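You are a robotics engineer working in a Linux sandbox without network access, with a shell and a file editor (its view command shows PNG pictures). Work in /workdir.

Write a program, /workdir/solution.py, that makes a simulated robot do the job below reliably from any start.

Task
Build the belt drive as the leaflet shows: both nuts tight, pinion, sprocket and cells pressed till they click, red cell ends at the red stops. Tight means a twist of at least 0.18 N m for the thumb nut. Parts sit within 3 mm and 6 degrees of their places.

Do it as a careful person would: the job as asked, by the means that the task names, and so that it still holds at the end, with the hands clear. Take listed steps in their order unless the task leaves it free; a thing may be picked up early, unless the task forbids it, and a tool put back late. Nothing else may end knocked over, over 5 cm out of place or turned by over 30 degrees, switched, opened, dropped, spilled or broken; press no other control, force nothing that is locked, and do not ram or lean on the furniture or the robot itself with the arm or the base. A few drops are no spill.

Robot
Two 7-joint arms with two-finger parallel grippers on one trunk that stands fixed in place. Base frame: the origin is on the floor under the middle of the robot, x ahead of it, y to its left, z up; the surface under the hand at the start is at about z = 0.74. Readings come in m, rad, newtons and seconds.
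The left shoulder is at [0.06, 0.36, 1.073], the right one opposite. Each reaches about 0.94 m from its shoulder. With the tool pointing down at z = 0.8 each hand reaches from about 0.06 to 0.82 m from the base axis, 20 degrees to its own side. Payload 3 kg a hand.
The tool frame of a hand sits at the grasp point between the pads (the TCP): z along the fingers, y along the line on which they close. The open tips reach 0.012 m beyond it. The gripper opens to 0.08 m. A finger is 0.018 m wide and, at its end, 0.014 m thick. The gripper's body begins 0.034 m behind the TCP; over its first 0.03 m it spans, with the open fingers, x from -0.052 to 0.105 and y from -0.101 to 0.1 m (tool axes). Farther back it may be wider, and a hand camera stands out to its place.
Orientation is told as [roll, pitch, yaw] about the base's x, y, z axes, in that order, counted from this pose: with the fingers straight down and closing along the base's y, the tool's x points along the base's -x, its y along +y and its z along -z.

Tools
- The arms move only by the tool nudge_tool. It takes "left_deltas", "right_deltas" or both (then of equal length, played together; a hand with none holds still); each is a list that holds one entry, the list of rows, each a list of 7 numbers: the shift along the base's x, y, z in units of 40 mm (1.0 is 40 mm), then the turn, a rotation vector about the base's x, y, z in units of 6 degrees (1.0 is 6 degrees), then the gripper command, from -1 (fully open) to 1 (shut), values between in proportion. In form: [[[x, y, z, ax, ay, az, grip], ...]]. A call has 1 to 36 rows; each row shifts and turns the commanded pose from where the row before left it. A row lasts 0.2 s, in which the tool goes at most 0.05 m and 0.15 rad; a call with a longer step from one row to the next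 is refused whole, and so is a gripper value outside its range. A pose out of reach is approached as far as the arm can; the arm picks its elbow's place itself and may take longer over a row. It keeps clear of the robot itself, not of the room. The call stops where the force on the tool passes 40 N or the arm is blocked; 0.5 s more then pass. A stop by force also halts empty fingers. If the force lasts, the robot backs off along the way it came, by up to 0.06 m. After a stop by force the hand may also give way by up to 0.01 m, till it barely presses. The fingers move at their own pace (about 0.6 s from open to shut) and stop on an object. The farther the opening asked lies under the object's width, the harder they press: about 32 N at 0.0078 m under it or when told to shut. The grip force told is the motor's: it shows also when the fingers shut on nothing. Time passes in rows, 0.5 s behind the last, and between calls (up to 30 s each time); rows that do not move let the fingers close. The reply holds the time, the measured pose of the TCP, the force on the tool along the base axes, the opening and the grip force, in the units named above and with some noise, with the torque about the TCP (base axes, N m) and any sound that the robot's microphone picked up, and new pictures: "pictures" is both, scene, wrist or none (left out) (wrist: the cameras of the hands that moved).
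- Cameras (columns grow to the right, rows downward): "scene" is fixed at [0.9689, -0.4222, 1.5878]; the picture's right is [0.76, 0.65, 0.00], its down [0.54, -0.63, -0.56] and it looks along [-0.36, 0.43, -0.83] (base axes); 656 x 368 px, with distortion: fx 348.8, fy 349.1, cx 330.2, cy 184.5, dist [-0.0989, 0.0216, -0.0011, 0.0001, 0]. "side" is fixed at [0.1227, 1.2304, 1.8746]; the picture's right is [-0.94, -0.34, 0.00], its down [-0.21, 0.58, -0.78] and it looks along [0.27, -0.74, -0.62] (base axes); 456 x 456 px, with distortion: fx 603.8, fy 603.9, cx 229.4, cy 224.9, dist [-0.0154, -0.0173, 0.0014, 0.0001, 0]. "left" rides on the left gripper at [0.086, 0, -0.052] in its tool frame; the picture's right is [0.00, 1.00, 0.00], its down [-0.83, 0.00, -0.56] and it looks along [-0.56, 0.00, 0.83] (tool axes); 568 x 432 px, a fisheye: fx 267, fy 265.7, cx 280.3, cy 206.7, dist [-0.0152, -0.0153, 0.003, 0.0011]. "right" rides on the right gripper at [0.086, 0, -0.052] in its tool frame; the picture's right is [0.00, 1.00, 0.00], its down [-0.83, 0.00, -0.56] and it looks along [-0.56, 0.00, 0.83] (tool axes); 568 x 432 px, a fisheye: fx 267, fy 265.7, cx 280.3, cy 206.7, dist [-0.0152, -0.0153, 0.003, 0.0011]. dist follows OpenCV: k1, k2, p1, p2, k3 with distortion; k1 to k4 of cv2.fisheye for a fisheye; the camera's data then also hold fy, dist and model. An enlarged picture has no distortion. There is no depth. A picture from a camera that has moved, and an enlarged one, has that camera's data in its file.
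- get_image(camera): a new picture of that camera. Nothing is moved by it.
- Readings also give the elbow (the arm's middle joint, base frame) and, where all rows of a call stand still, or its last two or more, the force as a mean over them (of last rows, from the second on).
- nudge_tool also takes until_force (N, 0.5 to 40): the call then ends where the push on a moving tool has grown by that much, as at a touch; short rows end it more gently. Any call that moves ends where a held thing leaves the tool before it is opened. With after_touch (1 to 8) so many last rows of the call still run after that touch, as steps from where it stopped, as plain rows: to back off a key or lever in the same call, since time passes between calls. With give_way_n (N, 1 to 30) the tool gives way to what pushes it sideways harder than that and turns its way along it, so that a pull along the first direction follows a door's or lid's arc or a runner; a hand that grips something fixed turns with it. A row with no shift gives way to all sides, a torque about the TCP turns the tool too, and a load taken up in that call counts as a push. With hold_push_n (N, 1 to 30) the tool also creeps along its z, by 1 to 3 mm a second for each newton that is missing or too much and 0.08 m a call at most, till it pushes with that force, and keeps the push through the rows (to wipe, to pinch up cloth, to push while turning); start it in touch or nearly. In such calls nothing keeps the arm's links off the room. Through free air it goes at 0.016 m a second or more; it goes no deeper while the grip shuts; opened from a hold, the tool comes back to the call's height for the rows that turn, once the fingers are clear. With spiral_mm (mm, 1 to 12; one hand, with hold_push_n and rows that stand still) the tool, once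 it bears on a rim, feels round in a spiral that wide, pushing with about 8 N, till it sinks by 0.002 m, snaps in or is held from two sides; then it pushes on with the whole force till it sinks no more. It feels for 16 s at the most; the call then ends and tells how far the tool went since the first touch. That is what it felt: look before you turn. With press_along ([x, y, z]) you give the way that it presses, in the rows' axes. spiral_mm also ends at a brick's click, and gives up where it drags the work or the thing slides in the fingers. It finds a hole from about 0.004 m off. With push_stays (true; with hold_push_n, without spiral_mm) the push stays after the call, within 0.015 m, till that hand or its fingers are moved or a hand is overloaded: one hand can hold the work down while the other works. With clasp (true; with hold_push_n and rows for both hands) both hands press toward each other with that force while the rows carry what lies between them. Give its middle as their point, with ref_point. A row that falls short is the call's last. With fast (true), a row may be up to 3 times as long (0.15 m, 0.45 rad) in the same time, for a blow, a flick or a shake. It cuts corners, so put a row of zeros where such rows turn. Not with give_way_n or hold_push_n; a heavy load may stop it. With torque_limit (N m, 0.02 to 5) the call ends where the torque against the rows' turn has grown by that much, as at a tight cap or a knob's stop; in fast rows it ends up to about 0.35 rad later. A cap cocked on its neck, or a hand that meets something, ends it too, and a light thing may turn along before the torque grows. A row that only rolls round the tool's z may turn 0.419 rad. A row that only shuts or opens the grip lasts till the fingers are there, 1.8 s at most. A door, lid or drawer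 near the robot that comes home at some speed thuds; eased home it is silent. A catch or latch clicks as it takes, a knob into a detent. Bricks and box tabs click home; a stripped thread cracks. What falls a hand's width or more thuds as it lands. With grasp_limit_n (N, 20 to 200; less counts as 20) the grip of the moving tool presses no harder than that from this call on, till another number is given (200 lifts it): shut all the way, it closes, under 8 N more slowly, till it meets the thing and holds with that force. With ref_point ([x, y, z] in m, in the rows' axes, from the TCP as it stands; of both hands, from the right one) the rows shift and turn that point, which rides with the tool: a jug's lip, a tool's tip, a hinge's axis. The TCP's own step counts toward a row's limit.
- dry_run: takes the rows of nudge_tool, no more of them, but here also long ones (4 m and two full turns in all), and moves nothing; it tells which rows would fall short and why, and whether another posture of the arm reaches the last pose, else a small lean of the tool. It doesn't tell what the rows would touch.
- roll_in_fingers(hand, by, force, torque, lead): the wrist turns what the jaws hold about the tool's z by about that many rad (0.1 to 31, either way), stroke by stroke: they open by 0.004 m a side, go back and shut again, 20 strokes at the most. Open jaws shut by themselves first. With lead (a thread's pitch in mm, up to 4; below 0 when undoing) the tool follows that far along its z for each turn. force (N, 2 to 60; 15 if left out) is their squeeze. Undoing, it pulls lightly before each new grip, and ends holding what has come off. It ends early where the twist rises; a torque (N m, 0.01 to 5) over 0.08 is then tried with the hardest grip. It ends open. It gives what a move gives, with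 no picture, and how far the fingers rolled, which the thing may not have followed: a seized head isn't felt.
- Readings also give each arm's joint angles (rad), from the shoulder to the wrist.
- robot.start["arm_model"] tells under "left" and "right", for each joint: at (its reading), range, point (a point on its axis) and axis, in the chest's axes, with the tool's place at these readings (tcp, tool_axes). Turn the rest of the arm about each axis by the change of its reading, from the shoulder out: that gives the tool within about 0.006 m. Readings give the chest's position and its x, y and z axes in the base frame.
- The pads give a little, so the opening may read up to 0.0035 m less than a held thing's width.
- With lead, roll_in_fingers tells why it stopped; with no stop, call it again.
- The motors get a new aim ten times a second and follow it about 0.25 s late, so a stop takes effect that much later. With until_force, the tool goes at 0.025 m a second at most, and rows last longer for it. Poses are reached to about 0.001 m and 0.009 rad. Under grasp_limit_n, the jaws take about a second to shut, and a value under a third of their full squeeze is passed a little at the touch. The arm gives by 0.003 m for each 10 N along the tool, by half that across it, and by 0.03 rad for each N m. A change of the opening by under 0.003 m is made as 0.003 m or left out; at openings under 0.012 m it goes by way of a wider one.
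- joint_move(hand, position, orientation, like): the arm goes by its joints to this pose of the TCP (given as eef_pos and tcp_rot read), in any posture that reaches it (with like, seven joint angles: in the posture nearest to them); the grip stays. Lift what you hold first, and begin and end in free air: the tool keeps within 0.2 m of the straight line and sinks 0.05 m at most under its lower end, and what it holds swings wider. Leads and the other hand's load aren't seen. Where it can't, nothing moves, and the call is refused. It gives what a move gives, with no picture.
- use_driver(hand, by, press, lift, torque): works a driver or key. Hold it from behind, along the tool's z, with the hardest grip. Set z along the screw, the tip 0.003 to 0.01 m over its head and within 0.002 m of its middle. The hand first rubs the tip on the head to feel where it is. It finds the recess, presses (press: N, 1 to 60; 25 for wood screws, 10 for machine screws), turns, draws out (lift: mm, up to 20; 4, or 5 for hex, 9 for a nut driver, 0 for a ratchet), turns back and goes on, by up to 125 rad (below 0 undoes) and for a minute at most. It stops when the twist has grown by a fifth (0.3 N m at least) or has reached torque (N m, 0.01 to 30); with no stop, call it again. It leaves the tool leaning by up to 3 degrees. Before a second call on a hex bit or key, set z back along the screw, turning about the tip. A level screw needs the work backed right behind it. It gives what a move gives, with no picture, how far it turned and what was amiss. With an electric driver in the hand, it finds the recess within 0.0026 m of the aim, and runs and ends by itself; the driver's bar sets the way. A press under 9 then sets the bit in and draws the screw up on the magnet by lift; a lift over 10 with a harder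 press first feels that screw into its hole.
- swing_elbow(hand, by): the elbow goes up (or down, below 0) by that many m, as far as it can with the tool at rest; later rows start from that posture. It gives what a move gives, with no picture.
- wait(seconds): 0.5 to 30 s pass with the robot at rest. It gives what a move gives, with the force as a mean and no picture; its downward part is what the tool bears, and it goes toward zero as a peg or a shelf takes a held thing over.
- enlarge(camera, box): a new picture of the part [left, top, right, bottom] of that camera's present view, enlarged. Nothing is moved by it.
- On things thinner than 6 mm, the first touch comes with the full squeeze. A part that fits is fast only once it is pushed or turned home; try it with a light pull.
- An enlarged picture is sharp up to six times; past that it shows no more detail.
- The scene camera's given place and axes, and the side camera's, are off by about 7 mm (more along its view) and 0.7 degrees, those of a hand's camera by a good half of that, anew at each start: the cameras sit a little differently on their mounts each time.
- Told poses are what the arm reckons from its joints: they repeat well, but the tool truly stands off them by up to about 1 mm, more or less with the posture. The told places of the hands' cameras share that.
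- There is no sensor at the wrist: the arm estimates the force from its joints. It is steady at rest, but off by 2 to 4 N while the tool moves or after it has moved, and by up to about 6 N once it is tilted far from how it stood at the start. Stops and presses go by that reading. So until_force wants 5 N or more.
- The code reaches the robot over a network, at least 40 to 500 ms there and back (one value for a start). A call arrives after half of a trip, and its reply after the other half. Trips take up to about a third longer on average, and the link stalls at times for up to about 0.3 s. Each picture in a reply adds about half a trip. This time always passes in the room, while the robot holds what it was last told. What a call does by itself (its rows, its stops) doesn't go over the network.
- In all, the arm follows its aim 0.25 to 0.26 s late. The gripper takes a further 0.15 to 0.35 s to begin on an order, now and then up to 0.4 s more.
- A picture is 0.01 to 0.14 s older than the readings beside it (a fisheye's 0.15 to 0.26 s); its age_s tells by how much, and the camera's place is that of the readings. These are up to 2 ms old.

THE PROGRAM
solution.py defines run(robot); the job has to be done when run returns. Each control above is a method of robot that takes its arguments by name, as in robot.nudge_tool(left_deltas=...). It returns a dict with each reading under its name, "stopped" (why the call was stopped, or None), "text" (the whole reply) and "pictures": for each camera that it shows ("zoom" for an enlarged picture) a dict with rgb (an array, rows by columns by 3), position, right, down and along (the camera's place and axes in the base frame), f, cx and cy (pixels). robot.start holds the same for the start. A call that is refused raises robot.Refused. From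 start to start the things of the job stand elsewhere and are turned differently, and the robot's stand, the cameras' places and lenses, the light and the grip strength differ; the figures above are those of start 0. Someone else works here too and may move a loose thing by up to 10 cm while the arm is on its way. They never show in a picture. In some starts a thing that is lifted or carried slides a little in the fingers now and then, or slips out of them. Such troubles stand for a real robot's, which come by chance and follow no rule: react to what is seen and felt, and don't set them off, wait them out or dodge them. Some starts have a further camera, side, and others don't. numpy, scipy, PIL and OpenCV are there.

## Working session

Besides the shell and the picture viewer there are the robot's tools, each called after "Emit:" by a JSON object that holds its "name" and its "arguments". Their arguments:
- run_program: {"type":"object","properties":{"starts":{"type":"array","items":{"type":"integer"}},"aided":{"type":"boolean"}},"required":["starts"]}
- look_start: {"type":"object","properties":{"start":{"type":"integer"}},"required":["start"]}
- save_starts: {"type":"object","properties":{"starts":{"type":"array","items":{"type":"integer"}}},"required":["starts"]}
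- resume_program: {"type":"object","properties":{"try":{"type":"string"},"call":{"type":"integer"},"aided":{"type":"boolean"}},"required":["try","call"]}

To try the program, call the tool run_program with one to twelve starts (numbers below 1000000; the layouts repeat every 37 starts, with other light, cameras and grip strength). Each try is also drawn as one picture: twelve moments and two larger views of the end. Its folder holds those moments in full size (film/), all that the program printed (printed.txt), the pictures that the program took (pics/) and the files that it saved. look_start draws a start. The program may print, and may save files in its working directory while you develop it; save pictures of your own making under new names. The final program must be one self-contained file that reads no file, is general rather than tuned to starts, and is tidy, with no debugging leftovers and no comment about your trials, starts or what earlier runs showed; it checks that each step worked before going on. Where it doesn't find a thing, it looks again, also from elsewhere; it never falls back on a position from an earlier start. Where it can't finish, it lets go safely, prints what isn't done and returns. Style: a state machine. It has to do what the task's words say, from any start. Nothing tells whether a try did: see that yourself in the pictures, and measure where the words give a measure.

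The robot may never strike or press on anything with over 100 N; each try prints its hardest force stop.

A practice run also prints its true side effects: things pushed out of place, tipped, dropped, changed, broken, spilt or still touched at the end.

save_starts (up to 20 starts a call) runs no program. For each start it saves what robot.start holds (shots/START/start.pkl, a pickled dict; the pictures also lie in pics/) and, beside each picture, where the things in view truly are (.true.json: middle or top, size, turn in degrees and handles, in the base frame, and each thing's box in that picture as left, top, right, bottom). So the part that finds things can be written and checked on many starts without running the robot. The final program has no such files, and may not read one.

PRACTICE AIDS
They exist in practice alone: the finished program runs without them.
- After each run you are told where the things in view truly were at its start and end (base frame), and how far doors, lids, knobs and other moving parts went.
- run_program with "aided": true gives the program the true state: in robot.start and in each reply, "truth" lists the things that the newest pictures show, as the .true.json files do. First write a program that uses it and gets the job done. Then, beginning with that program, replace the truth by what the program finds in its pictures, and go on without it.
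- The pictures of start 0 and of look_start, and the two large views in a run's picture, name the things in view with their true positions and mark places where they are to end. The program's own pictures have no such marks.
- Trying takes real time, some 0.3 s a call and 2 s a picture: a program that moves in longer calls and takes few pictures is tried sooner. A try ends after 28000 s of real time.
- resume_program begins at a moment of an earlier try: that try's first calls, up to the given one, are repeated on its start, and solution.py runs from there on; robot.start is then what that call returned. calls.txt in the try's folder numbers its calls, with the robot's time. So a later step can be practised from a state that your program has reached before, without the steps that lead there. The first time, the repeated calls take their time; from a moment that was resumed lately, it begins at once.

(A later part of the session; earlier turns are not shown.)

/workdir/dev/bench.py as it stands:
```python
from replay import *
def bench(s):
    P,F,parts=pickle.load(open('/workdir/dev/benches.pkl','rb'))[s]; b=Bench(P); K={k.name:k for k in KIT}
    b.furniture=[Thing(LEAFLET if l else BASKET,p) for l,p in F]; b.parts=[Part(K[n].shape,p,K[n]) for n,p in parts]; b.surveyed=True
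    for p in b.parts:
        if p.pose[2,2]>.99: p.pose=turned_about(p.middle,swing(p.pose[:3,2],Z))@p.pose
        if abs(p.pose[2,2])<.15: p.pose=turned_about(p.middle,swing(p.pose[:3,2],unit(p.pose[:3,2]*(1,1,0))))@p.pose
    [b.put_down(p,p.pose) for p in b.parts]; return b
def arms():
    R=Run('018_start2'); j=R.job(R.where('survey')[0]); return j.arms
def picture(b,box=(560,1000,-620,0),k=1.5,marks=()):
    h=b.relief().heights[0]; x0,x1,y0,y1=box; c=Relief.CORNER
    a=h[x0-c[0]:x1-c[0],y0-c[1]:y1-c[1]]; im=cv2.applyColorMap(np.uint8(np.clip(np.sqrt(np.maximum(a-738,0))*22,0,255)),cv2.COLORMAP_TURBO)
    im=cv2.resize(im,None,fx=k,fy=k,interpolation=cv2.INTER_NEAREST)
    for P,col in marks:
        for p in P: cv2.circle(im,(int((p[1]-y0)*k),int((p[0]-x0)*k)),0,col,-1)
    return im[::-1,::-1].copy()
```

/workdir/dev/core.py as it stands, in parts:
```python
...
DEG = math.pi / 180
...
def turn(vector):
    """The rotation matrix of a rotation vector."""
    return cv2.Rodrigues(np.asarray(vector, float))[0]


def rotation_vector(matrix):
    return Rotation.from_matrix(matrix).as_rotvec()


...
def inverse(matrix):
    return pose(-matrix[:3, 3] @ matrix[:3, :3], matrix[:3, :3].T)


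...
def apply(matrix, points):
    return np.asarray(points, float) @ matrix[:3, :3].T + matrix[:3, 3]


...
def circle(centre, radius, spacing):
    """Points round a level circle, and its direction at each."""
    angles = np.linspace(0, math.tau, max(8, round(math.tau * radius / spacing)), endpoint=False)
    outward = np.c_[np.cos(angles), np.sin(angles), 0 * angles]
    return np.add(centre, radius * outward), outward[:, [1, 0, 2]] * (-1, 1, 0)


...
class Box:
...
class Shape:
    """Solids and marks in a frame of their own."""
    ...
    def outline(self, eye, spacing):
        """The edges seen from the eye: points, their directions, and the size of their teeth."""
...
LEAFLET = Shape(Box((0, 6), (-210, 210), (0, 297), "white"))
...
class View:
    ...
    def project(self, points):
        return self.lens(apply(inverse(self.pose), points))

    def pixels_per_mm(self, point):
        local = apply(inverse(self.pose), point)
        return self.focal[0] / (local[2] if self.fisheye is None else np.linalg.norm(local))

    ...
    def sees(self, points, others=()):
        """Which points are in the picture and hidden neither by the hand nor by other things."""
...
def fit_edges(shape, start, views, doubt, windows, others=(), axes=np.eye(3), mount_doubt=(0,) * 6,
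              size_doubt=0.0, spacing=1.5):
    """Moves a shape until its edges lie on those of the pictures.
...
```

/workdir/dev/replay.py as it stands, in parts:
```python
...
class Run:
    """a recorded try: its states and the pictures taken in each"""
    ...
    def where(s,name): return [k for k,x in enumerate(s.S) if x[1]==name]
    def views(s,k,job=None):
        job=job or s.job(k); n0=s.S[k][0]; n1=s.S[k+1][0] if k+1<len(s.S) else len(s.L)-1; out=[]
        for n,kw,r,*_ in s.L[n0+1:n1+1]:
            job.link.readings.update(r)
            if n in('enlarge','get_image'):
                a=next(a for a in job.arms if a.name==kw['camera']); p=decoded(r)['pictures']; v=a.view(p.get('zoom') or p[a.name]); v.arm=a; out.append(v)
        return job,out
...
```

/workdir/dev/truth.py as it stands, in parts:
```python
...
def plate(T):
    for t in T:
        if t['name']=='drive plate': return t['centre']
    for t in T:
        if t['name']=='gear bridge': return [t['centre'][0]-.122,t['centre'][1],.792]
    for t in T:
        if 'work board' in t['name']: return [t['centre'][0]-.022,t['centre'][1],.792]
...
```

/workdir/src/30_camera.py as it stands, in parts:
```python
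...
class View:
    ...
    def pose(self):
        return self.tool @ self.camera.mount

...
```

View /tmp/a.png

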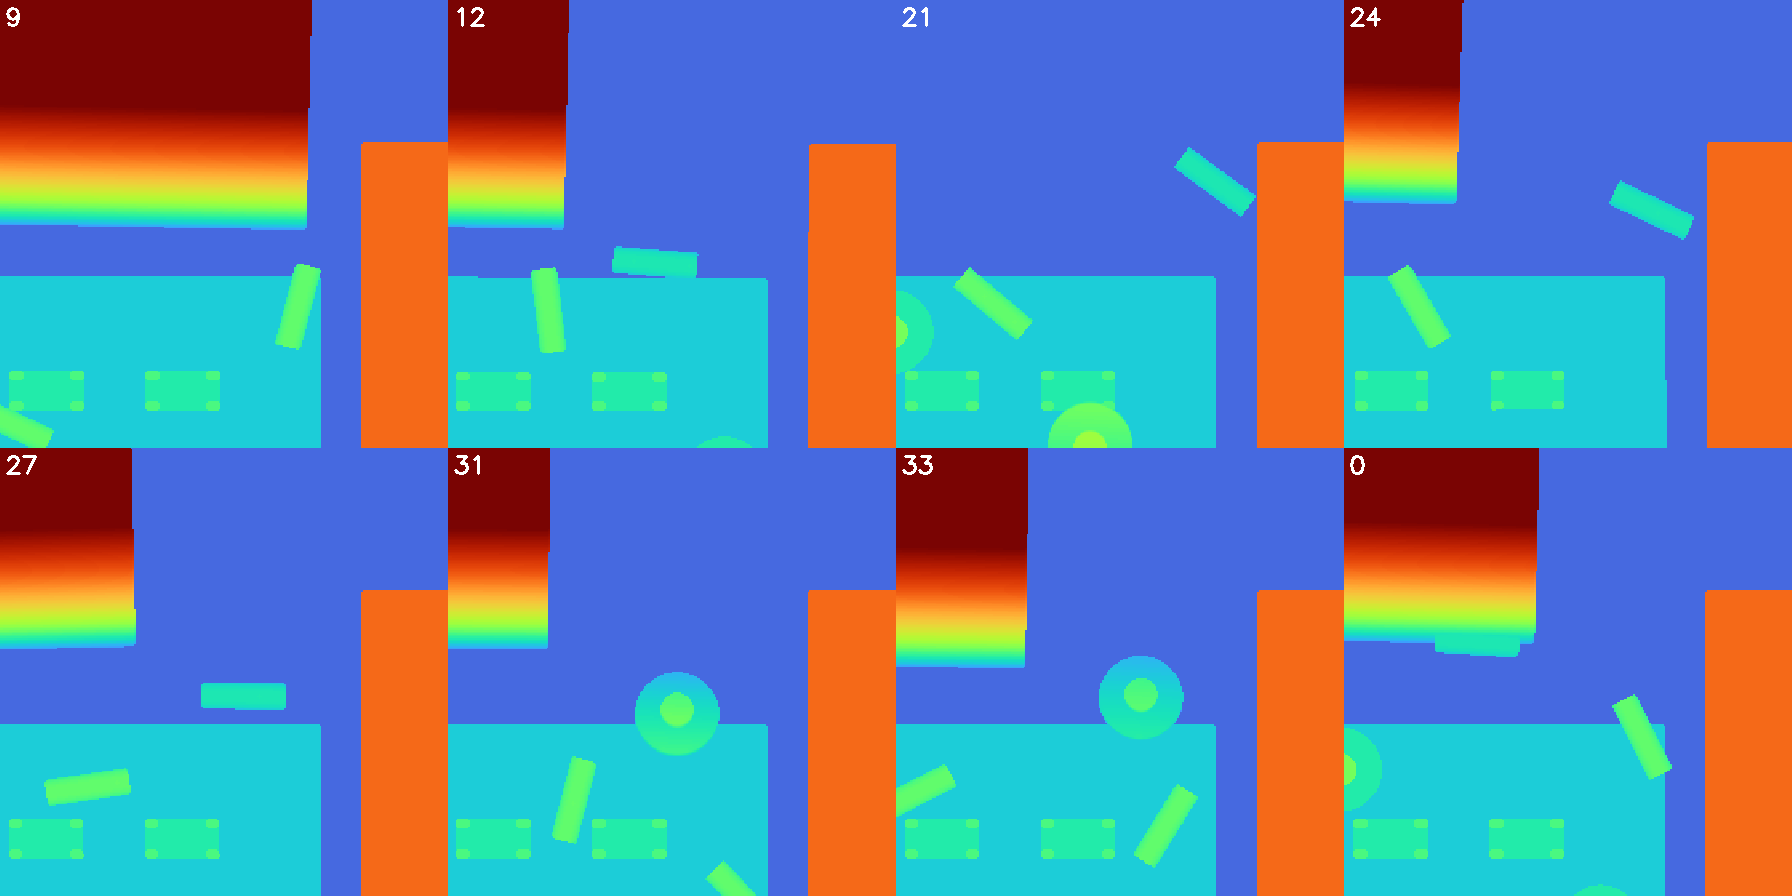

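```bash
cd /workdir/dev && ls ../runs | grep -E "^02[01]" | tr '\n' ' '; python3 - <<'E'
from bench import *
import glob
ims=[]
for name in ('start37','start38','start75','start112','start1'):
    g=sorted(glob.glob('/workdir/runs/*_'+name)); print(name,[x.split('/')[-1] for x in g])
for s in (0,1,5):
    b=bench(s); print(s,F_(b.plate[:3,3]),[(F_(apply(inverse(b.plate),f.pose[:3,3])),F_(rotation_vector(f.pose[:3,:3])/DEG)) for f in b.furniture])
E
cat ../src/30_camera.py ../src/40_fit.py ../src/45_search.py
```

```text
020_start114 020_start117 020_start118 020_start121 020_start122 020_start123 020_start124 020_start125 020_start129 020_start131 020_start132 020_start133 021_start136 021_start137 021_start138 021_start140 021_start142 021_start144 021_start145 021_start147 start37 ['015_start37']
start38 []
start75 []
start112 []
start1 ['003_start1', '019_start1']
0 (658.0,43.1,761.0) [('(224.1,-48.8,-17.0)', '(0.3,30.0,-1.2)'), ('(121.0,-493.0,-21.0)', '(0.0,0.0,0.0)')]
1 (658.2,43.1,761.0) [('(209.9,-41.4,-17.0)', '(0.4,30.0,-1.6)'), ('(121.0,-493.0,-21.0)', '(0.0,0.0,-0.0)')]
5 (657.8,42.9,761.0) [('(213.6,-0.3,-17.0)', '(0.1,30.0,-0.5)'), ('(121.0,-493.0,-21.0)', '(0.0,0.0,-0.0)')]
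# ---------------------------------------------------------------------------- pictures

# Colours, as the logarithms of red/green, blue/green and green less those of the work
# board: their mean, their spread, and how common they are.  Glare has entries of its own.
PALETTE = [
    ("board", (-0.02, 0.01, -0.25), (0.045, 0.05, 0.45), 3.0),
    ("table", (0.24, -0.18, 0.3), (0.05, 0.07, 0.7), 3.0),
    ("table", (0.29, -0.35, 0.3), (0.05, 0.07, 0.6), 0.4),
    ("white", (0.11, 0.05, 0.65), (0.035, 0.05, 0.4), 0.5),
    ("white", (0.06, 0.09, 1.1), (0.04, 0.06, 0.2), 0.2),
    ("black", (0.10, 0.06, -1.2), (0.04, 0.05, 0.6), 0.5),
    ("yellow", (0.36, -1.45, 0.2), (0.10, 0.35, 0.7), 1.0),
    ("yellow", (0.18, -0.75, 1.0), (0.10, 0.22, 0.25), 0.3),
    ("blue", (-0.5, 0.72, -0.3), (0.25, 0.15, 0.7), 1.0),
    ("red", (1.3, -0.22, -0.6), (0.35, 0.15, 0.7), 1.0),
    ("green", (-0.13, -0.17, -1.0), (0.08, 0.06, 0.45), 0.5),
]
COLOURS = ["board", "table", "white", "black", "yellow", "blue", "red", "green"]
CHANNELS = {name: index for index, name in enumerate(COLOURS)}
CHANNELS.update(brass=CHANNELS["yellow"], wood=CHANNELS["table"], steel=CHANNELS["white"])
EDGE_DIRECTIONS = 8


def colour_odds(rgb, board_colour):
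    """For each colour the chance that a pixel shows it; white in deep shade may look black."""
    logs = np.log(rgb + 6) - np.log(board_colour + 6).astype(np.float32)
    tones = (logs[..., 0] - logs[..., 1], logs[..., 2] - logs[..., 1], logs[..., 1])
    odds = np.zeros((len(COLOURS), *rgb.shape[:2]), np.float32)
    for name, mean, spread, share in PALETTE:
        distance = sum(((tone - m) / s) ** 2 for tone, m, s in zip(tones, mean, spread))
        odds[CHANNELS[name]] += share / math.prod(spread) * (1 + distance / 6) ** -4.5
    odds /= odds.sum(0) + 0.03
    odds[CHANNELS["white"]] += 0.8 * odds[CHANNELS["black"]]
    return list(odds)


def edge_strengths(rgb):
    """For each direction, how surely an edge runs across it near a pixel."""
    dx, dy = (cv2.Sobel(rgb, cv2.CV_32F, *order, scale=1 / 8) for order in ((1, 0), (0, 1)))
    xx, xy, yy = (dx * dx).sum(2), (dx * dy).sum(2), (dy * dy).sum(2)
    strength = np.clip(np.sqrt((xx + yy) * 120 / (rgb.mean(2) + 30)) / 8 - 0.3, 0, 1)
    direction = np.arctan2(2 * xy, xx - yy) / 2
    return [cv2.blur(cv2.dilate(strength * np.cos(direction - angle) ** 8, np.ones((3, 3))), (3, 3))
            for angle in np.linspace(0, math.pi, EDGE_DIRECTIONS, endpoint=False, dtype=np.float32)]


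class View:
    """One picture of a hand camera, with all that is needed to project into it."""

    def __init__(self, picture, camera, tool, opening, load=None):
        self.rgb = np.asarray(picture["rgb"])
        self.camera, self.tool, self.hand = camera, tool, hand_shape(round(opening))
        self.loads = [Thing(load.shape, tool @ load.pose)] if load else []
        self.focal = np.array([picture["f"], picture.get("fy", picture["f"])])
        self.centre = np.array([picture["cx"], picture["cy"]])
        self.fisheye = picture["dist"] if picture.get("model") == "fisheye" else None
        self.size = np.array(self.rgb.shape[1::-1])
        self.shrink = 3 if self.fisheye is None else 1

    @property
    def pose(self):
        return self.tool @ self.camera.mount

    @property
    def eye(self):
        return self.pose[:3, 3]

    def from_the_hand(self):
        """The same picture in the tool's frame, for looking at the load."""
        view = copy.copy(self)
        view.tool, view.loads = pose(), []
        return view

    def lens(self, points):
        """Pixels of points that are given in the camera's frame."""
        if self.fisheye is None:
            return self.centre + self.focal * points[..., :2] / np.maximum(points[..., 2:], 1e-3)
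        radius = np.hypot(points[..., 0], points[..., 1]) + 1e-9
        angle = np.minimum(np.arctan2(radius, points[..., 2]), 1.5)
        bent = angle * np.polyval([*self.fisheye[::-1], 1], angle * angle)
        return self.centre + self.focal * points[..., :2] * (bent / radius)[..., None]

    def project(self, points):
        return self.lens(apply(inverse(self.pose), points))

    def pixels_per_mm(self, point):
        local = apply(inverse(self.pose), point)
        return self.focal[0] / (local[2] if self.fisheye is None else np.linalg.norm(local))

    def contains(self, pixels, border=4):
        inside = ((pixels > border) & (pixels < self.size - 1 - border)).all(-1)
        if self.fisheye is None:
            return inside
        return inside & (np.linalg.norm(pixels - self.size / 2, axis=-1) < 0.485 * self.size[0] - border)

    def sees(self, points, others=()):
        """Which points are in the picture and hidden neither by the hand nor by other things."""
        seen, eye = self.contains(self.project(points)), self.eye
        screens = [(Thing(self.hand, self.tool), -1.0), *((load, -2.0) for load in self.loads)]
        for screen, slack in screens + [(thing, 0.3) for thing in others]:
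            shape, place = screen.shape, screen.pose
            local_eye, local = apply(inverse(place), eye), apply(inverse(place), points)
            rays, towards = unit(local - local_eye), shape.middle - local_eye
            close = seen & (towards @ towards - (rays @ towards) ** 2 < (shape.reach + 2) ** 2)
            if close.any():
                seen[close] = ~shape.hides(local_eye, local[close], slack)
        return seen

    def features(self):
        """Colour odds and edge strengths, from 0 to 255, at a coarser scale if the picture is enlarged."""
        small = cv2.resize(self.rgb, None, fx=1 / self.shrink, fy=1 / self.shrink, interpolation=cv2.INTER_AREA)
        smooth = cv2.GaussianBlur(small.astype(np.float32), (0, 0), 0.7)
        return (255 * np.array(colour_odds(smooth, self.camera.board_colour) + edge_strengths(smooth))).astype(np.uint8)

    def feature_index(self, pixels):
        """Where pixels lie in one flattened channel of the features."""
        columns, rows = np.rint((pixels + 0.5) / self.shrink - 0.5).astype(np.int32).T
        return rows * self.features.shape[2] + columns


@functools.lru_cache(maxsize=8)
def blurred(view, sigma):
    return cv2.GaussianBlur(view.rgb.astype(np.float32), (0, 0), sigma)


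def sample(image, pixels):
    """Interpolates an image at a two-dimensional array of pixels."""
    return cv2.remap(image, pixels.astype(np.float32), None, cv2.INTER_LINEAR, borderMode=cv2.BORDER_REPLICATE)


@dataclass
class Camera:
    """What is learnt about one hand camera: how it really sits, and its colour cast."""
    mount: np.ndarray
    board_colour: np.ndarray = field(default_factory=lambda: np.array([78.0, 86.0, 74.0]))


# ------------------------------------------------------------------- fitting by edges

def nearest_edges(view, pixels, normals, window, ramp):
    """Looks along each normal for the nearest strong edge; gives its offset and its contrast.

    A row of teeth is averaged along its length and so becomes one edge, `ramp` pixels soft.
    """
    fine = max(0.5, window / 7)
    step = np.maximum(fine, ramp / 2.5)[:, None]
    steps = np.arange(-13, 14)
    tangents = normals[:, ::-1] * (-1, 1)
    line = pixels[:, None] + (step * steps)[..., None] * normals[:, None]
    image = blurred(view, 2.0 ** round(math.log2(0.8 * fine)))
    breadth = np.maximum(2.5 * fine, 1.3 * ramp)[:, None]
    profile = np.mean([sample(image, line + (k * breadth * tangents)[:, None]) for k in np.linspace(-1, 1, 7)], axis=0)
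    rise = profile[:, 4:] + profile[:, 3:-1] - profile[:, 1:-3] - profile[:, :-4]
    contrast = np.linalg.norm(rise, axis=2) / 2 * np.sqrt(120 / (profile[:, 2:-2].mean(2) + 30))
    before, here, after = contrast[:, :-2], contrast[:, 1:-1], contrast[:, 2:]
    offsets = step * steps[3:-3]
    nearness = np.exp(-0.5 * (offsets / np.maximum(0.6 * window, ramp)[:, None]) ** 2)
    merit = np.minimum(here, 45) * nearness * ((here >= before) & (here > after))
    best = (np.arange(len(pixels)), merit.argmax(1))
    bend = np.minimum(before[best] - 2 * here[best] + after[best], -1e-6)
    offset = offsets[best] + step[:, 0] * np.clip((before[best] - after[best]) / (2 * bend), -0.5, 0.5)
    return offset, here[best] * (merit[best] > 0)


@dataclass
class Fit:
    pose: np.ndarray
    support: float
    correction: np.ndarray


def fit_edges(shape, start, views, doubt, windows, others=(), axes=np.eye(3), mount_doubt=(0,) * 6,
              size_doubt=0.0, spacing=1.5):
    """Moves a shape until its edges lie on those of the pictures.

    `doubt` tells how far the shape may be shifted along and turned about `axes`, and
    `mount_doubt` the same for the camera on its mount.  `windows` are the distances, in
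    millimetres, within which edges are sought in each round.  The support of the result is
    the share of the visible outline that lies on an edge.
    """
    spread = np.array([*doubt, *mount_doubt, size_doubt], float)
    free = np.flatnonzero(spread)
    pivot = apply(start, shape.middle)

    def placed(state):
        rotation = turn(axes @ state[3:6])
        return pose(pivot + axes @ state[:3] + rotation @ (start[:3, 3] - pivot), rotation @ start[:3, :3])

    def mount(state):
        return pose(state[6:9], turn(state[9:12]))

    def projected(view, state, points):
        grown = shape.middle + (points - shape.middle) * (1 + state[12])
        return view.lens(apply(inverse(view.pose @ mount(state)) @ placed(state), grown))

    state, support = np.zeros(13), 0.0
    for window in windows:
        rows = []
        for view in views:
            place = placed(state)
            scale = view.pixels_per_mm(apply(place, shape.middle))
            points, tangents, teeth = shape.outline(apply(inverse(place), view.eye), max(spacing, 3 / scale))
            seen = view.sees(apply(place, points), others)
            if seen.sum() < 6:
                continue
            points, tangents, teeth = points[seen], tangents[seen], teeth[seen]
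            pixels = projected(view, state, points)
            normals = unit(projected(view, state, points + 0.05 * tangents) - pixels)[:, ::-1] * (-1, 1)
            reach = max(window * scale, 1.5)
            offset, contrast = nearest_edges(view, pixels, normals, reach, 1.2 * teeth * scale)
            slopes = [((projected(view, state + 1e-4 * np.eye(13)[k], points) - pixels) * normals).sum(1) / 1e-4
                      for k in free]
            noise = np.sqrt(0.3 ** 2 + (0.1 * scale) ** 2 + (0.3 * teeth * scale) ** 2)
            rows.append(np.column_stack([offset, contrast, noise, np.hypot(noise, 0.25 * reach), *slopes]))
        if not rows:
            return Fit(start, 0.0, pose())
        table = np.vstack(rows)
        offset, contrast, noise, tolerance = table[:, :4].T
        slopes, trust, change = table[:, 4:], np.clip((contrast - 5) / 15, 0, 1), np.zeros(len(free))
        for _ in range(5):
            weight = 0.3 * trust / (1 + ((offset - slopes @ change) / tolerance) ** 2) / noise ** 2
            normal = slopes.T @ (slopes * weight[:, None]) + np.diag(spread[free] ** -2.0)
            change = np.linalg.solve(normal, slopes.T @ (weight * offset) - state[free] / spread[free] ** 2)
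        state[free] += change
        support = float(np.mean(trust * (abs(offset - slopes @ change) < 2.5 * noise)))
    return Fit(placed(state), support, mount(state))


# ------------------------------------------------------------------ searching by looks

def grid(xs, ys, zs):
    return np.stack(np.meshgrid(xs, ys, zs, indexing="ij"), -1).astype(float)


def sunflower(count):
    """Points spread evenly over the unit disc."""
    radii, angles = np.sqrt((np.arange(count) + 0.5) / count), 2.39996 * np.arange(count)
    return np.c_[radii * np.cos(angles), radii * np.sin(angles)]


def template(shape, place, view, others):
    """What a shape at this place should show: channels, pixels, and weights that sum up its looks.

    Its colours count for it inside its outline and against it just outside, and its edges
    count for it.  The last result is the share of the shape that is in sight.
    """
    eye, rim = apply(inverse(place), view.eye), max(4.0, 0.06 * shape.reach)
    facing = swing(Z, unit(shape.middle - eye))[:, :2].T
    probes = shape.middle + (shape.reach + rim) * sunflower(350 if shape.reach < 60 else 1500) @ facing
    core, body, halo = (shape.entries(eye, probes, slack) for slack in (0.5, -0.3 * rim, -rim))
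    inside = np.isfinite(core.min(0))
    outside = np.isfinite(halo.min(0)) & ~np.isfinite(body.min(0))
    colours = np.array([CHANNELS[solid.colour] for solid in shape.solids])
    edge, tangents, _ = shape.outline(eye, min(0.2 * shape.reach, 12))
    points = apply(place, np.vstack([eye + (probes - eye)[inside] * core.min(0)[inside, None], probes[outside], edge]))
    pixels, seen = view.project(points), view.sees(points, others)
    dx, dy = (view.project(apply(place, edge + 0.1 * tangents)) - pixels[len(pixels) - len(edge):]).T
    directions = np.rint(np.arctan2(dx, -dy) / math.pi * EDGE_DIRECTIONS).astype(int) % EDGE_DIRECTIONS
    channels = np.concatenate([colours[core.argmin(0)[inside]], colours[halo.argmin(0)[outside]],
                               len(COLOURS) + directions])
    group = np.repeat([0, 1, 2], [inside.sum(), outside.sum(), len(edge)])[seen]
    weights = (np.array([0.6, -0.6, 0.4]) / np.maximum(np.bincount(group, minlength=3), 5))[group]
    return channels[seen], pixels[seen], weights / 255, np.mean(seen)


def looks(shape, place, shifts, views, others):
    """How much the pictures look like the shape, from 0 to 1, at each of some small shifts of its place."""
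    total, sight = np.zeros(len(shifts)), 0.0
    middle = apply(place, shape.middle)
    for view in views:
        channels, pixels, weights, share = template(shape, place, view, others)
        if share > 0.2:
            moves = view.feature_index(view.project(middle + shifts) - view.project(middle))
            index = channels * view.features[0].size + view.feature_index(pixels)
            total += share * (view.features.take(index + moves[:, None], mode="clip") @ weights)
            sight += share
    return total / max(sight, 0.6)


def best_places(shape, places, shifts, views, others, penalty=lambda place: 0):
    """Some rough places, each at its best shift, the best first."""
    scores = np.array([looks(shape, place, shifts, views, others) - penalty(place) for place in places])
    return [shifted(places[index], shifts[scores[index].argmax()]) for index in np.argsort(-scores.max(1))]


def attitudes(kind):
    """The ways in which a part may stand, lean or lie."""
    if kind is BRIDGE:
        return [turn(Z * bearing) for bearing in np.arange(0, math.tau, 4 * DEG)]
    tilts = [tilt * DEG for tilt in (0, 15, 30, 55, 75, 90, 105, 125, 155, 180) if tilt <= 90 or not kind.reversible]
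    return [turn(Z * bearing) @ turn(Y * tilt) for tilt in tilts for bearing in np.linspace(
        0, math.tau, max(1, round(math.tau * math.sin(tilt) * kind.shape.reach / 8)), endpoint=False)]


def resting(kind, attitude, spot):
    """The place of a part with its coloured portion over the spot and its lowest point level with it."""
    offsets = (kind.shape.points - kind.badge.middle) @ attitude.T
    return pose(spot - offsets[:, 2].min() * Z - attitude @ kind.badge.middle, attitude)


@dataclass
class Sighting:
    pose: np.ndarray
    score: float


def judge(kind, fit, views, others):
    """How well a fitted part agrees with the pictures, from 0 to 1."""
    return Sighting(fit.pose, 0.6 * looks(kind.shape, fit.pose, np.zeros((1, 3)), views, others)[0] + 0.4 * fit.support)


def settle(kind, start, views, others, doubt=4.0, may_lean=True):
    """Fits a part from a rough place."""
    angle = min(0.3, 1.5 * doubt / kind.shape.reach)
    turns = (angle, angle, angle * (kind is BRIDGE)) if may_lean else (0, 0, angle)
    windows = [doubt * share for share in (1, 0.7, 0.5) if doubt * share > 1] + [1, 0.6, 0.6]
    fit = fit_edges(kind.shape, start, views, (doubt, doubt, doubt, *turns), windows, others,
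                    start[:3, :3] if may_lean else np.eye(3))
    return judge(kind, fit, views, others)


def levelled(kind, sighting, views, others):
    """The part set upright or lying flat, if the pictures agree with that as well."""
    axis = sighting.pose[:3, 2]
    level = np.sign(axis[2]) * Z if abs(axis[2]) > 0.7 else unit(axis * (1, 1, 0))
    if angle_between(axis, level) > min(16 * DEG, 3 / kind.shape.reach):
        return sighting
    start = turned_about(apply(sighting.pose, kind.shape.middle), swing(axis, level)) @ sighting.pose
    trial = settle(kind, start, views, others, 1.5, may_lean=False)
    return trial if trial.score > sighting.score - 0.06 else sighting


def find_in_hand(kind, expected, views, sure_of_lean):
    """Where a part sits between the pads: about where it was taken, unless it has slid or turned."""
    views = [view.from_the_hand() for view in views]
    lean = 0.004 if sure_of_lean else 0.04
    fit = fit_edges(kind.shape, expected, views, (0.3, 0.5, 0.3, 0.004, lean, 0.004), (1.5, 1, 0.6, 0.6),
                    size_doubt=0.02 * (kind is not BRIDGE))
    kept = judge(kind, fit, views, ())
    angles = np.arange(-50, 51, 10) * DEG * min(1, 25 / kind.shape.reach)
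    places = [turned_about(PAD_CENTRE * Z, turn(Y * angle)) @ expected for angle in angles]
    shifts = grid(ticks(-9, 9, 1.5), [0], ticks(-6, 15, 1.5)).reshape(-1, 3)
    angle = min(0.15, 3 / kind.shape.reach)
    slid = max((judge(kind, fit_edges(kind.shape, start, views, (2, 0.5, 2, 0.01, angle, 0.01), (2, 1.5, 1, 0.6, 0.6)), views, ())
                for start in best_places(kind.shape, places, shifts, views, ())[:3]), key=lambda found: found.score)
    turned = angle_between(slid.pose[:3, 2], expected[:3, 2])
    return slid if slid.score > kept.score + 0.06 + 0.2 * turned else kept


class Overview:
    """The colours that several pictures agree on, at some heights over a grid of floor points.

    A picture counts only where it shows no known thing, down to the lowest of the heights.
    """
    SPACING = 4

    def __init__(self, views, floor, heights=(0,), known=()):
        self.floor, flat = floor[:, :, 0], floor.reshape(-1, 3)
        self.agreed = np.zeros((len(COLOURS), *self.floor.shape[:2]))
        for height in heights:
            total, count = np.zeros((len(COLOURS), len(flat)), np.float32), np.zeros(len(flat))
            for view in views:
                rays = flat + height * Z - view.eye
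                beyond = view.eye + rays * (1 - (height - heights[0]) / rays[:, 2:])
                seen = view.sees(beyond, known)
                colours = view.features[:len(COLOURS)].reshape(len(COLOURS), -1)
                total[:, seen] += np.log(colours[:, view.feature_index(view.project(beyond[seen]))] / 255 + 0.1)
                count += seen
            agreed = (np.exp(total / np.maximum(count, 1)) - 0.1) * (count >= (2 if height else 1))
            self.agreed = np.maximum(self.agreed, agreed.reshape(self.agreed.shape))

    def patches(self, colour, free=True):
        """The points of each patch of a colour where the ground is free, the largest first."""
        labels, count = ndimage.label(ndimage.gaussian_filter(self.agreed[CHANNELS[colour]] * free, 0.8) > 0.3)
        return sorted((self.floor[labels == label] for label in range(1, count + 1)), key=len, reverse=True)
```

```bash
cd /workdir/dev && python3 - <<'E'
from bench import *
ims=[]
for run,lay in (('019_start1',1),('015_start37',0)):
    try:
        R=Run(run); k=R.where('survey')[0]
        job=R.job(k+1); _,V=R.views(k,job)
    except Exception as e:
        print(run,e); continue
    b=bench(lay); pts=[p.middle for p in b.parts if apply(inverse(b.plate),p.middle)[0]>170]
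    for pt in pts:
        vs=sorted([v for v in V if v.fisheye is not None and v.sees(pt[None])[0]],key=lambda v:-v.pixels_per_mm(pt))[:3]
        for v in vs:
            im=v.rgb[:,:,::-1]; c=v.project(pt[None])[0]
            ims.append(cv2.resize(cv2.getRectSubPix(np.ascontiguousarray(im),(130,130),tuple(map(float,c))),None,fx=3,fy=3,interpolation=cv2.INTER_CUBIC))
while len(ims)%4: ims.append(ims[0]*0)
cv2.imwrite('/tmp/a.png',np.vstack([np.hstack(ims[i:i+4]) for i in range(0,len(ims),4)]))
E
ls ../runs/019_start1/film | head -3; cat ../runs/019_start1/spy.txt | head -30 | cut -c1-150
```

```text
015_start37 [Errno 2] No such file or directory: '/workdir/runs/015_start37/log.pkl'
00_0s.png
01_13s.png
02_25s.png
[2] find_plate t0
[6] survey t4
      plate (657.7,43.7,761.1) 0.71
      plate (658.7,42.4,763.3) 0.81
      missing []
[48] choose_part t62
      plan right cost 22.1 lean inf skew 26 tilt 15 st 668
[48] inspect t62
      seen cell 0.43 at (104.6,-320.0,-6.7) tilt 90.0 moved (-30.8,18.4,-1.7)
The cell is no longer where it was.
[53] search_for_part t100
      missing []
[59] choose_part t110
      plan right cost 23.4 lean inf skew 26 tilt 8 st 668
[59] inspect t110
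      seen cell 0.22 at (127.0,-324.1,10.1) tilt 90.0 moved (-7.4,14.4,16.4)
The cell is no longer where it was.
[63] search_for_part t122
      missing []
[69] choose_part t131
      plan right cost 23.6 lean inf skew 26 tilt 15 st 672
[69] inspect t131
      seen cell 0.47 at (104.5,-320.9,-6.5) tilt 90.0 moved (-29.4,17.4,0.7)
The cell is no longer where it was.
[73] search_for_part t143
      missing []
[79] choose_part t153
      plan right cost 22.1 lean inf skew 26 tilt 15 st 674
[79] inspect t153
      seen cell 0.47 at (134.8,-335.7,-6.6) tilt 90.0 moved (1.1,2.2,-1.9)
```

View /tmp/a.png

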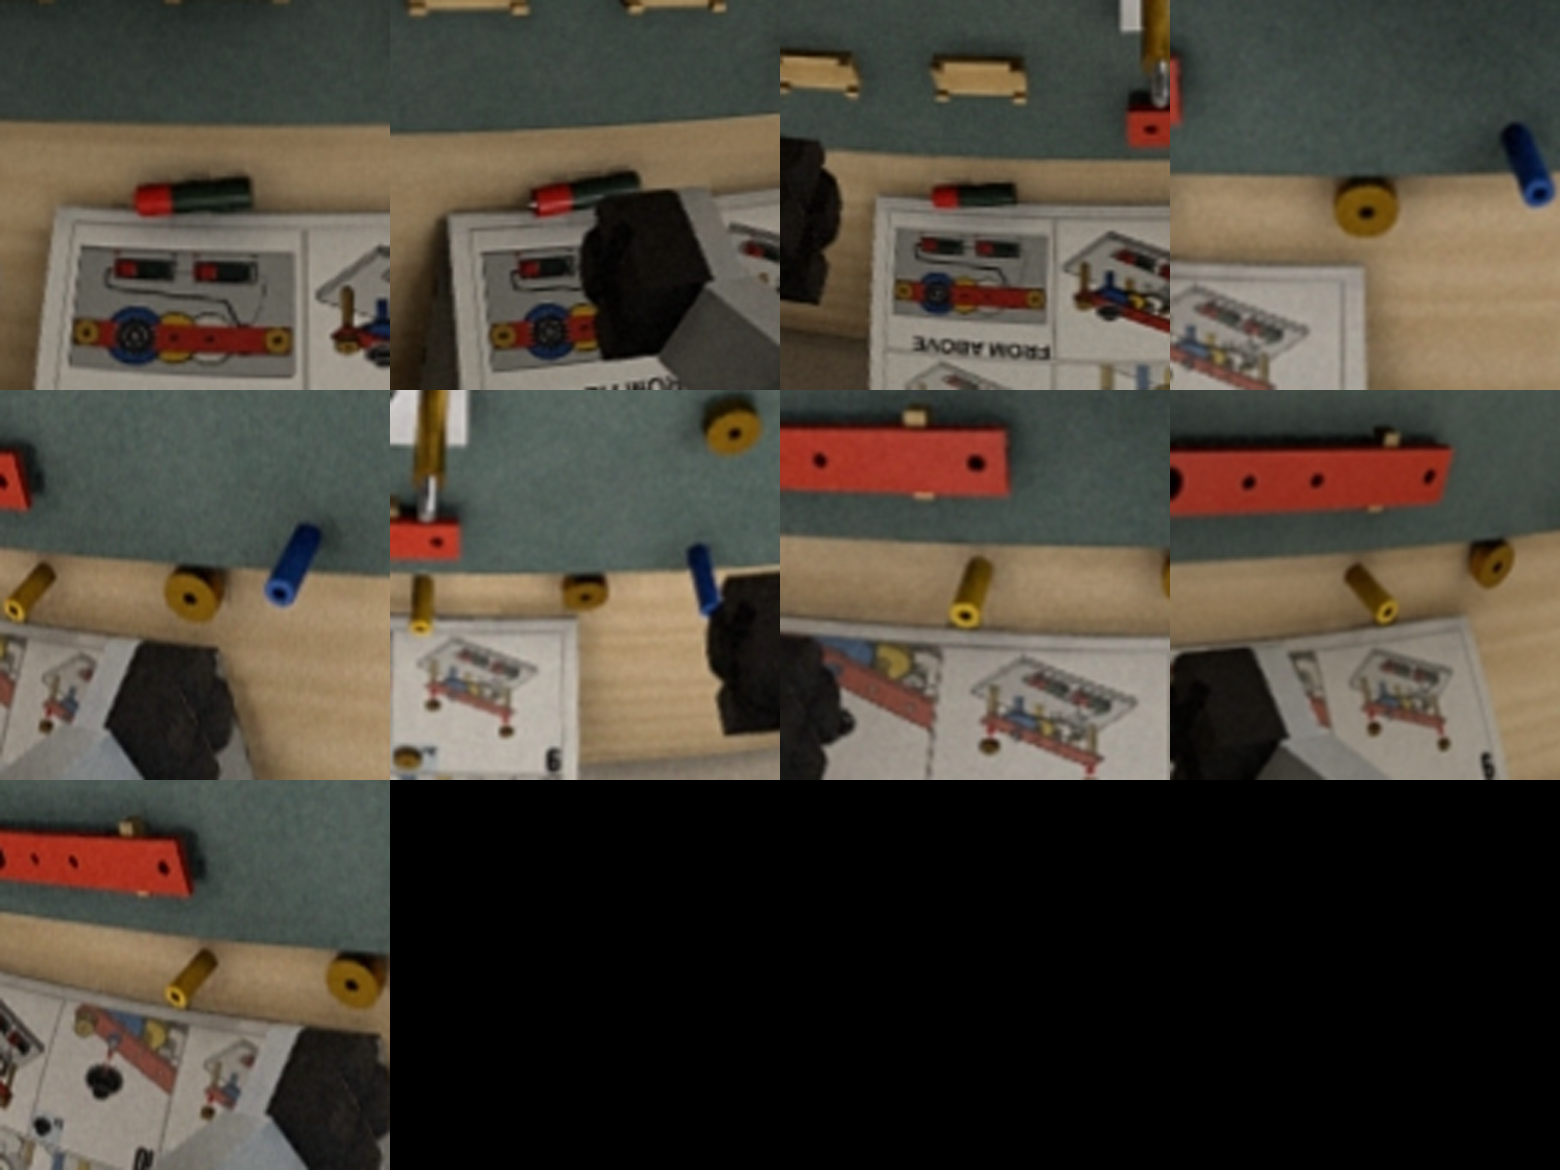

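```bash
cd /workdir/dev && python3 - <<'E'
from bench import *
ims=[]
R=Run('019_start1'); k=R.where('survey')[0]
job=R.job(k+1); _,V=R.views(k,job); b=bench(1); Lf=b.furniture[0]
for loc in ((0,-210,0),(0,210,0),(0,-210,297),(0,210,297)):
    pt=apply(Lf.pose,np.array(loc,float))
    vs=sorted([v for v in V if v.sees(pt[None])[0]],key=lambda v:-v.pixels_per_mm(pt))[:4]
    for v in vs:
        c=v.project(pt[None])[0]; h=int(35*v.pixels_per_mm(pt))*2; K=380/h
        im=cv2.resize(cv2.getRectSubPix(np.ascontiguousarray(v.rgb[:,:,::-1]),(h,h),tuple(map(float,c))),(380,380),interpolation=cv2.INTER_CUBIC)
        P,_,_=LEAFLET.outline(apply(inverse(Lf.pose),v.eye),3); 
        for a in v.project(apply(Lf.pose,P)): cv2.circle(im,tuple(np.int32((a-c)*K+190)),1,(255,0,255),-1)
        cv2.putText(im,F_(apply(inverse(Lf.pose),v.eye).round()),(5,20),0,.5,(0,255,0),1)
        ims.append(im)
    while len(ims)%4: ims.append(ims[0]*0)
cv2.imwrite('/tmp/a.png',np.vstack([np.hstack(ims[i:i+4]) for i in range(0,len(ims),4)]))
E
```

```text
(no output)
```

View /tmp/a.png

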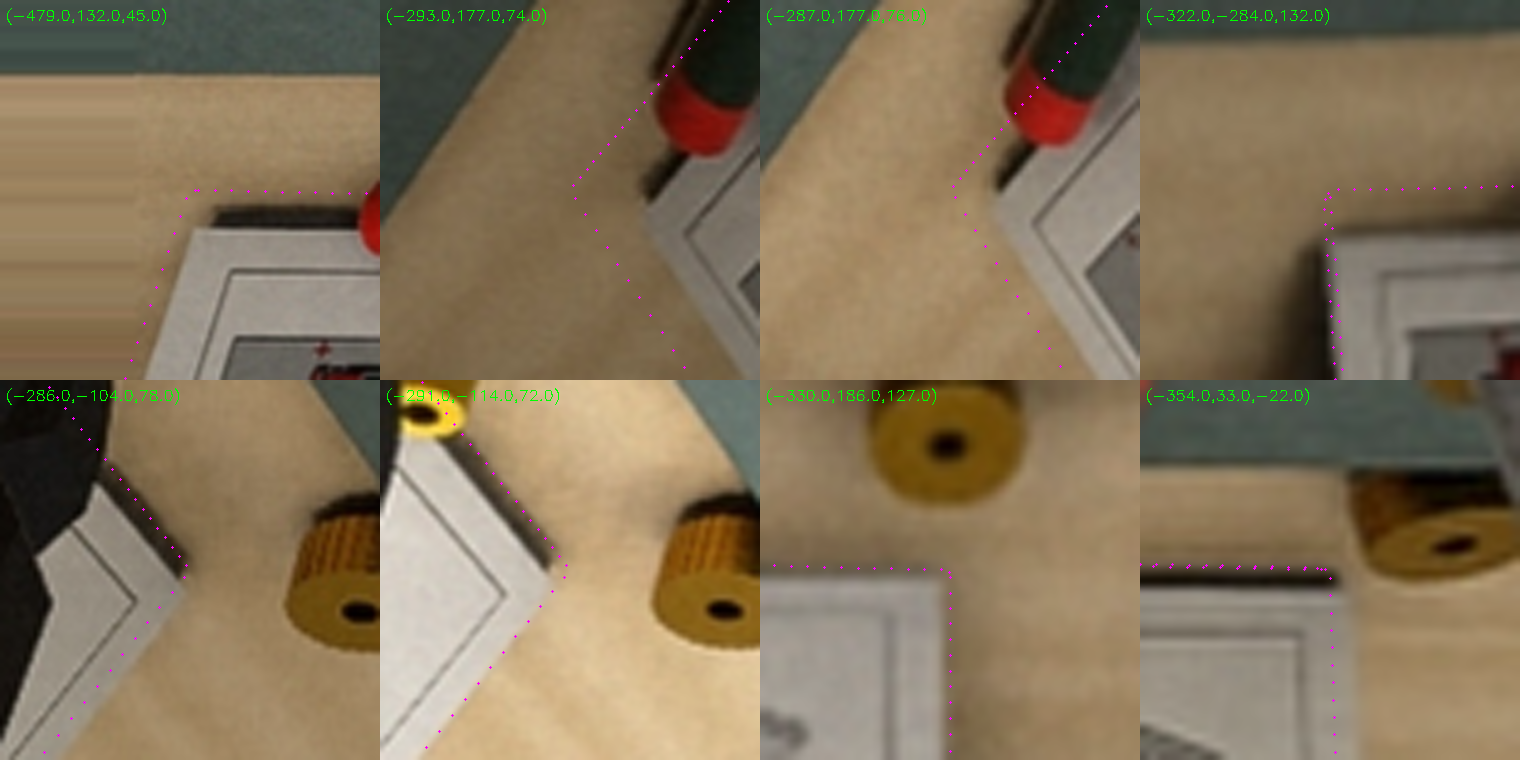

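```bash
cd /workdir/dev && cat resurvey.py; cat > t_leaf.py <<'E'
from bench import *
FACE=Shape(Box((0,.6),(-210,210),(0,297),'white'))
for run in sys.argv[1:]:
    R=Run(run); k=R.where('survey')[0]
    job=R.job(k+1); _,V=R.views(k,job); b=job.bench; Lf=b.furniture[0]; P=inverse(b.plate)
    W=[v for v in V if v.fisheye is not None]
    def sh(T): T=P@T; return F_(T[:3,3])+F_(rotation_vector(T[:3,:3])/DEG)
    best=None
    for dx,dz in ((0,0),(4,4),(0,4),(7,2)):
        st=b.plate@pose((P@Lf.pose)[:3,3]+(dx,0,dz),turn(Y*30*DEG))
        f=fit_edges(FACE,st,V,(5,5,5,.005,.03,.03),(4,3,2,1.5,1),spacing=6,size_doubt=.01)
        if best is None or f.support>best.support: best=f
    print(run,sh(Lf.pose),'->',sh(best.pose),'%.2f'%best.support,flush=True)
E
python3 t_leaf.py 019_start1 020_start114 020_start117 020_start118 020_start121 020_start122 020_start123 021_start136 021_start137 021_start138
```

```text
# redo the surveys of recorded runs offline; store in /tmp/bench_LAYOUT.pkl
from replay import *
NAME={'motor':'can motor','pinion':'motor pinion','bridge':'gear bridge','sprocket':'chain sprocket'}
def resurvey(n,parts=True):
    R=Run(n); k=R.where('survey')[-1]; j,V=R.views(k); b=j.bench; plates=[]; W={}
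    for a in j.arms:
        W[a]=[v for v in V if v.arm is a and v.fisheye is not None]
        f=calibrate(a.camera,b.plate,[v for v in V if v.arm is a and v.fisheye is None]); b.plate=f.pose; b.learn_colour(a.camera,W[a]); plates.append(f.pose)
    d=inverse(plates[0])@plates[1]; b.plate=plates[0]@pose(d[:3,3]/2,turn(rotation_vector(d[:3,:3])/2))
    b.find_furniture([v for a in j.arms for v in W[a][1:3]]); V=[v for a in j.arms for v in W[a]]
    if parts: b.find_parts(V)
    return R,j,b,V,d
if __name__=='__main__':
  for n in sys.argv[1:]:
    n=n.split('/')[-1]; s=int(n.split('start')[1])
    R,j,b,V,d=resurvey(n); T={}
    pickle.dump((b.plate,[(t.shape is LEAFLET,t.pose) for t in b.furniture],[(p.kind.name,p.pose) for p in b.parts]),open('/tmp/bench_%d.pkl'%(s%37),'wb'))
    for x in R.L[:49]:
        for t in x[2].get('truth') or []: T[(t['name'],tuple(np.round(t['centre'],2)))]=t
    bad=[]
    for p in b.parts if T else []:
        c=[(np.linalg.norm(np.array(t['centre'])*1e3-p.middle),t) for t in T.values() if t['name']==NAME.get(p.kind.name,p.kind.name)]
        e,t=min(c,key=lambda x:x[0])
        if e>3.5: bad.append('%s %.0f (tilt %.0f/%s)'%(p.kind.name,e,T_(p.pose),t.get('tilt')))
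    print(n,s%37,'d',F_(d[:2,3]),'missing',[k.name for k in b.missing()],bad,[F_((inverse(b.plate)@t.pose)[:2,3]) for t in b.furniture],flush=True)
019_start1 (211.7,-41.3,-17.0)(0.4,30.0,-1.5) -> (213.2,-42.2,-17.2)(0.2,30.4,0.2) 0.72
020_start114 (228.7,37.2,-17.0)(0.3,30.0,-1.1) -> (225.7,32.3,-20.5)(-0.0,28.7,-1.2) 0.53
020_start117 (216.3,-12.6,-17.0)(-0.1,30.0,0.2) -> (214.6,-10.7,-16.3)(-0.1,29.9,0.4) 0.77
020_start118 (221.2,-36.7,-17.0)(0.2,30.0,-0.6) -> (217.5,-30.3,-16.8)(0.7,29.0,-0.1) 0.73
020_start121 (209.7,-84.2,-17.0)(-0.7,30.0,2.5) -> (209.8,-87.1,-19.0)(-0.2,29.5,1.0) 0.45
020_start122 (211.9,-1.9,-17.0)(0.1,30.0,-0.2) -> (213.8,0.4,-19.5)(-0.1,28.9,-0.4) 0.67
020_start123 (202.5,-2.5,-17.0)(0.3,30.0,-1.0) -> (203.1,-2.3,-16.0)(0.2,29.4,-0.5) 0.89
021_start136 (213.3,15.5,-17.0)(0.0,30.0,-0.1) -> (213.7,15.7,-16.2)(0.0,29.9,-0.1) 0.87
021_start137 (225.4,-11.8,-17.0)(-0.4,30.0,1.4) -> (225.0,-11.6,-16.6)(-0.4,29.8,1.5) 0.87
021_start138 (212.0,-14.7,-17.0)(-0.2,30.0,0.7) -> (212.2,-14.7,-16.5)(-0.2,29.4,1.3) 0.73
```

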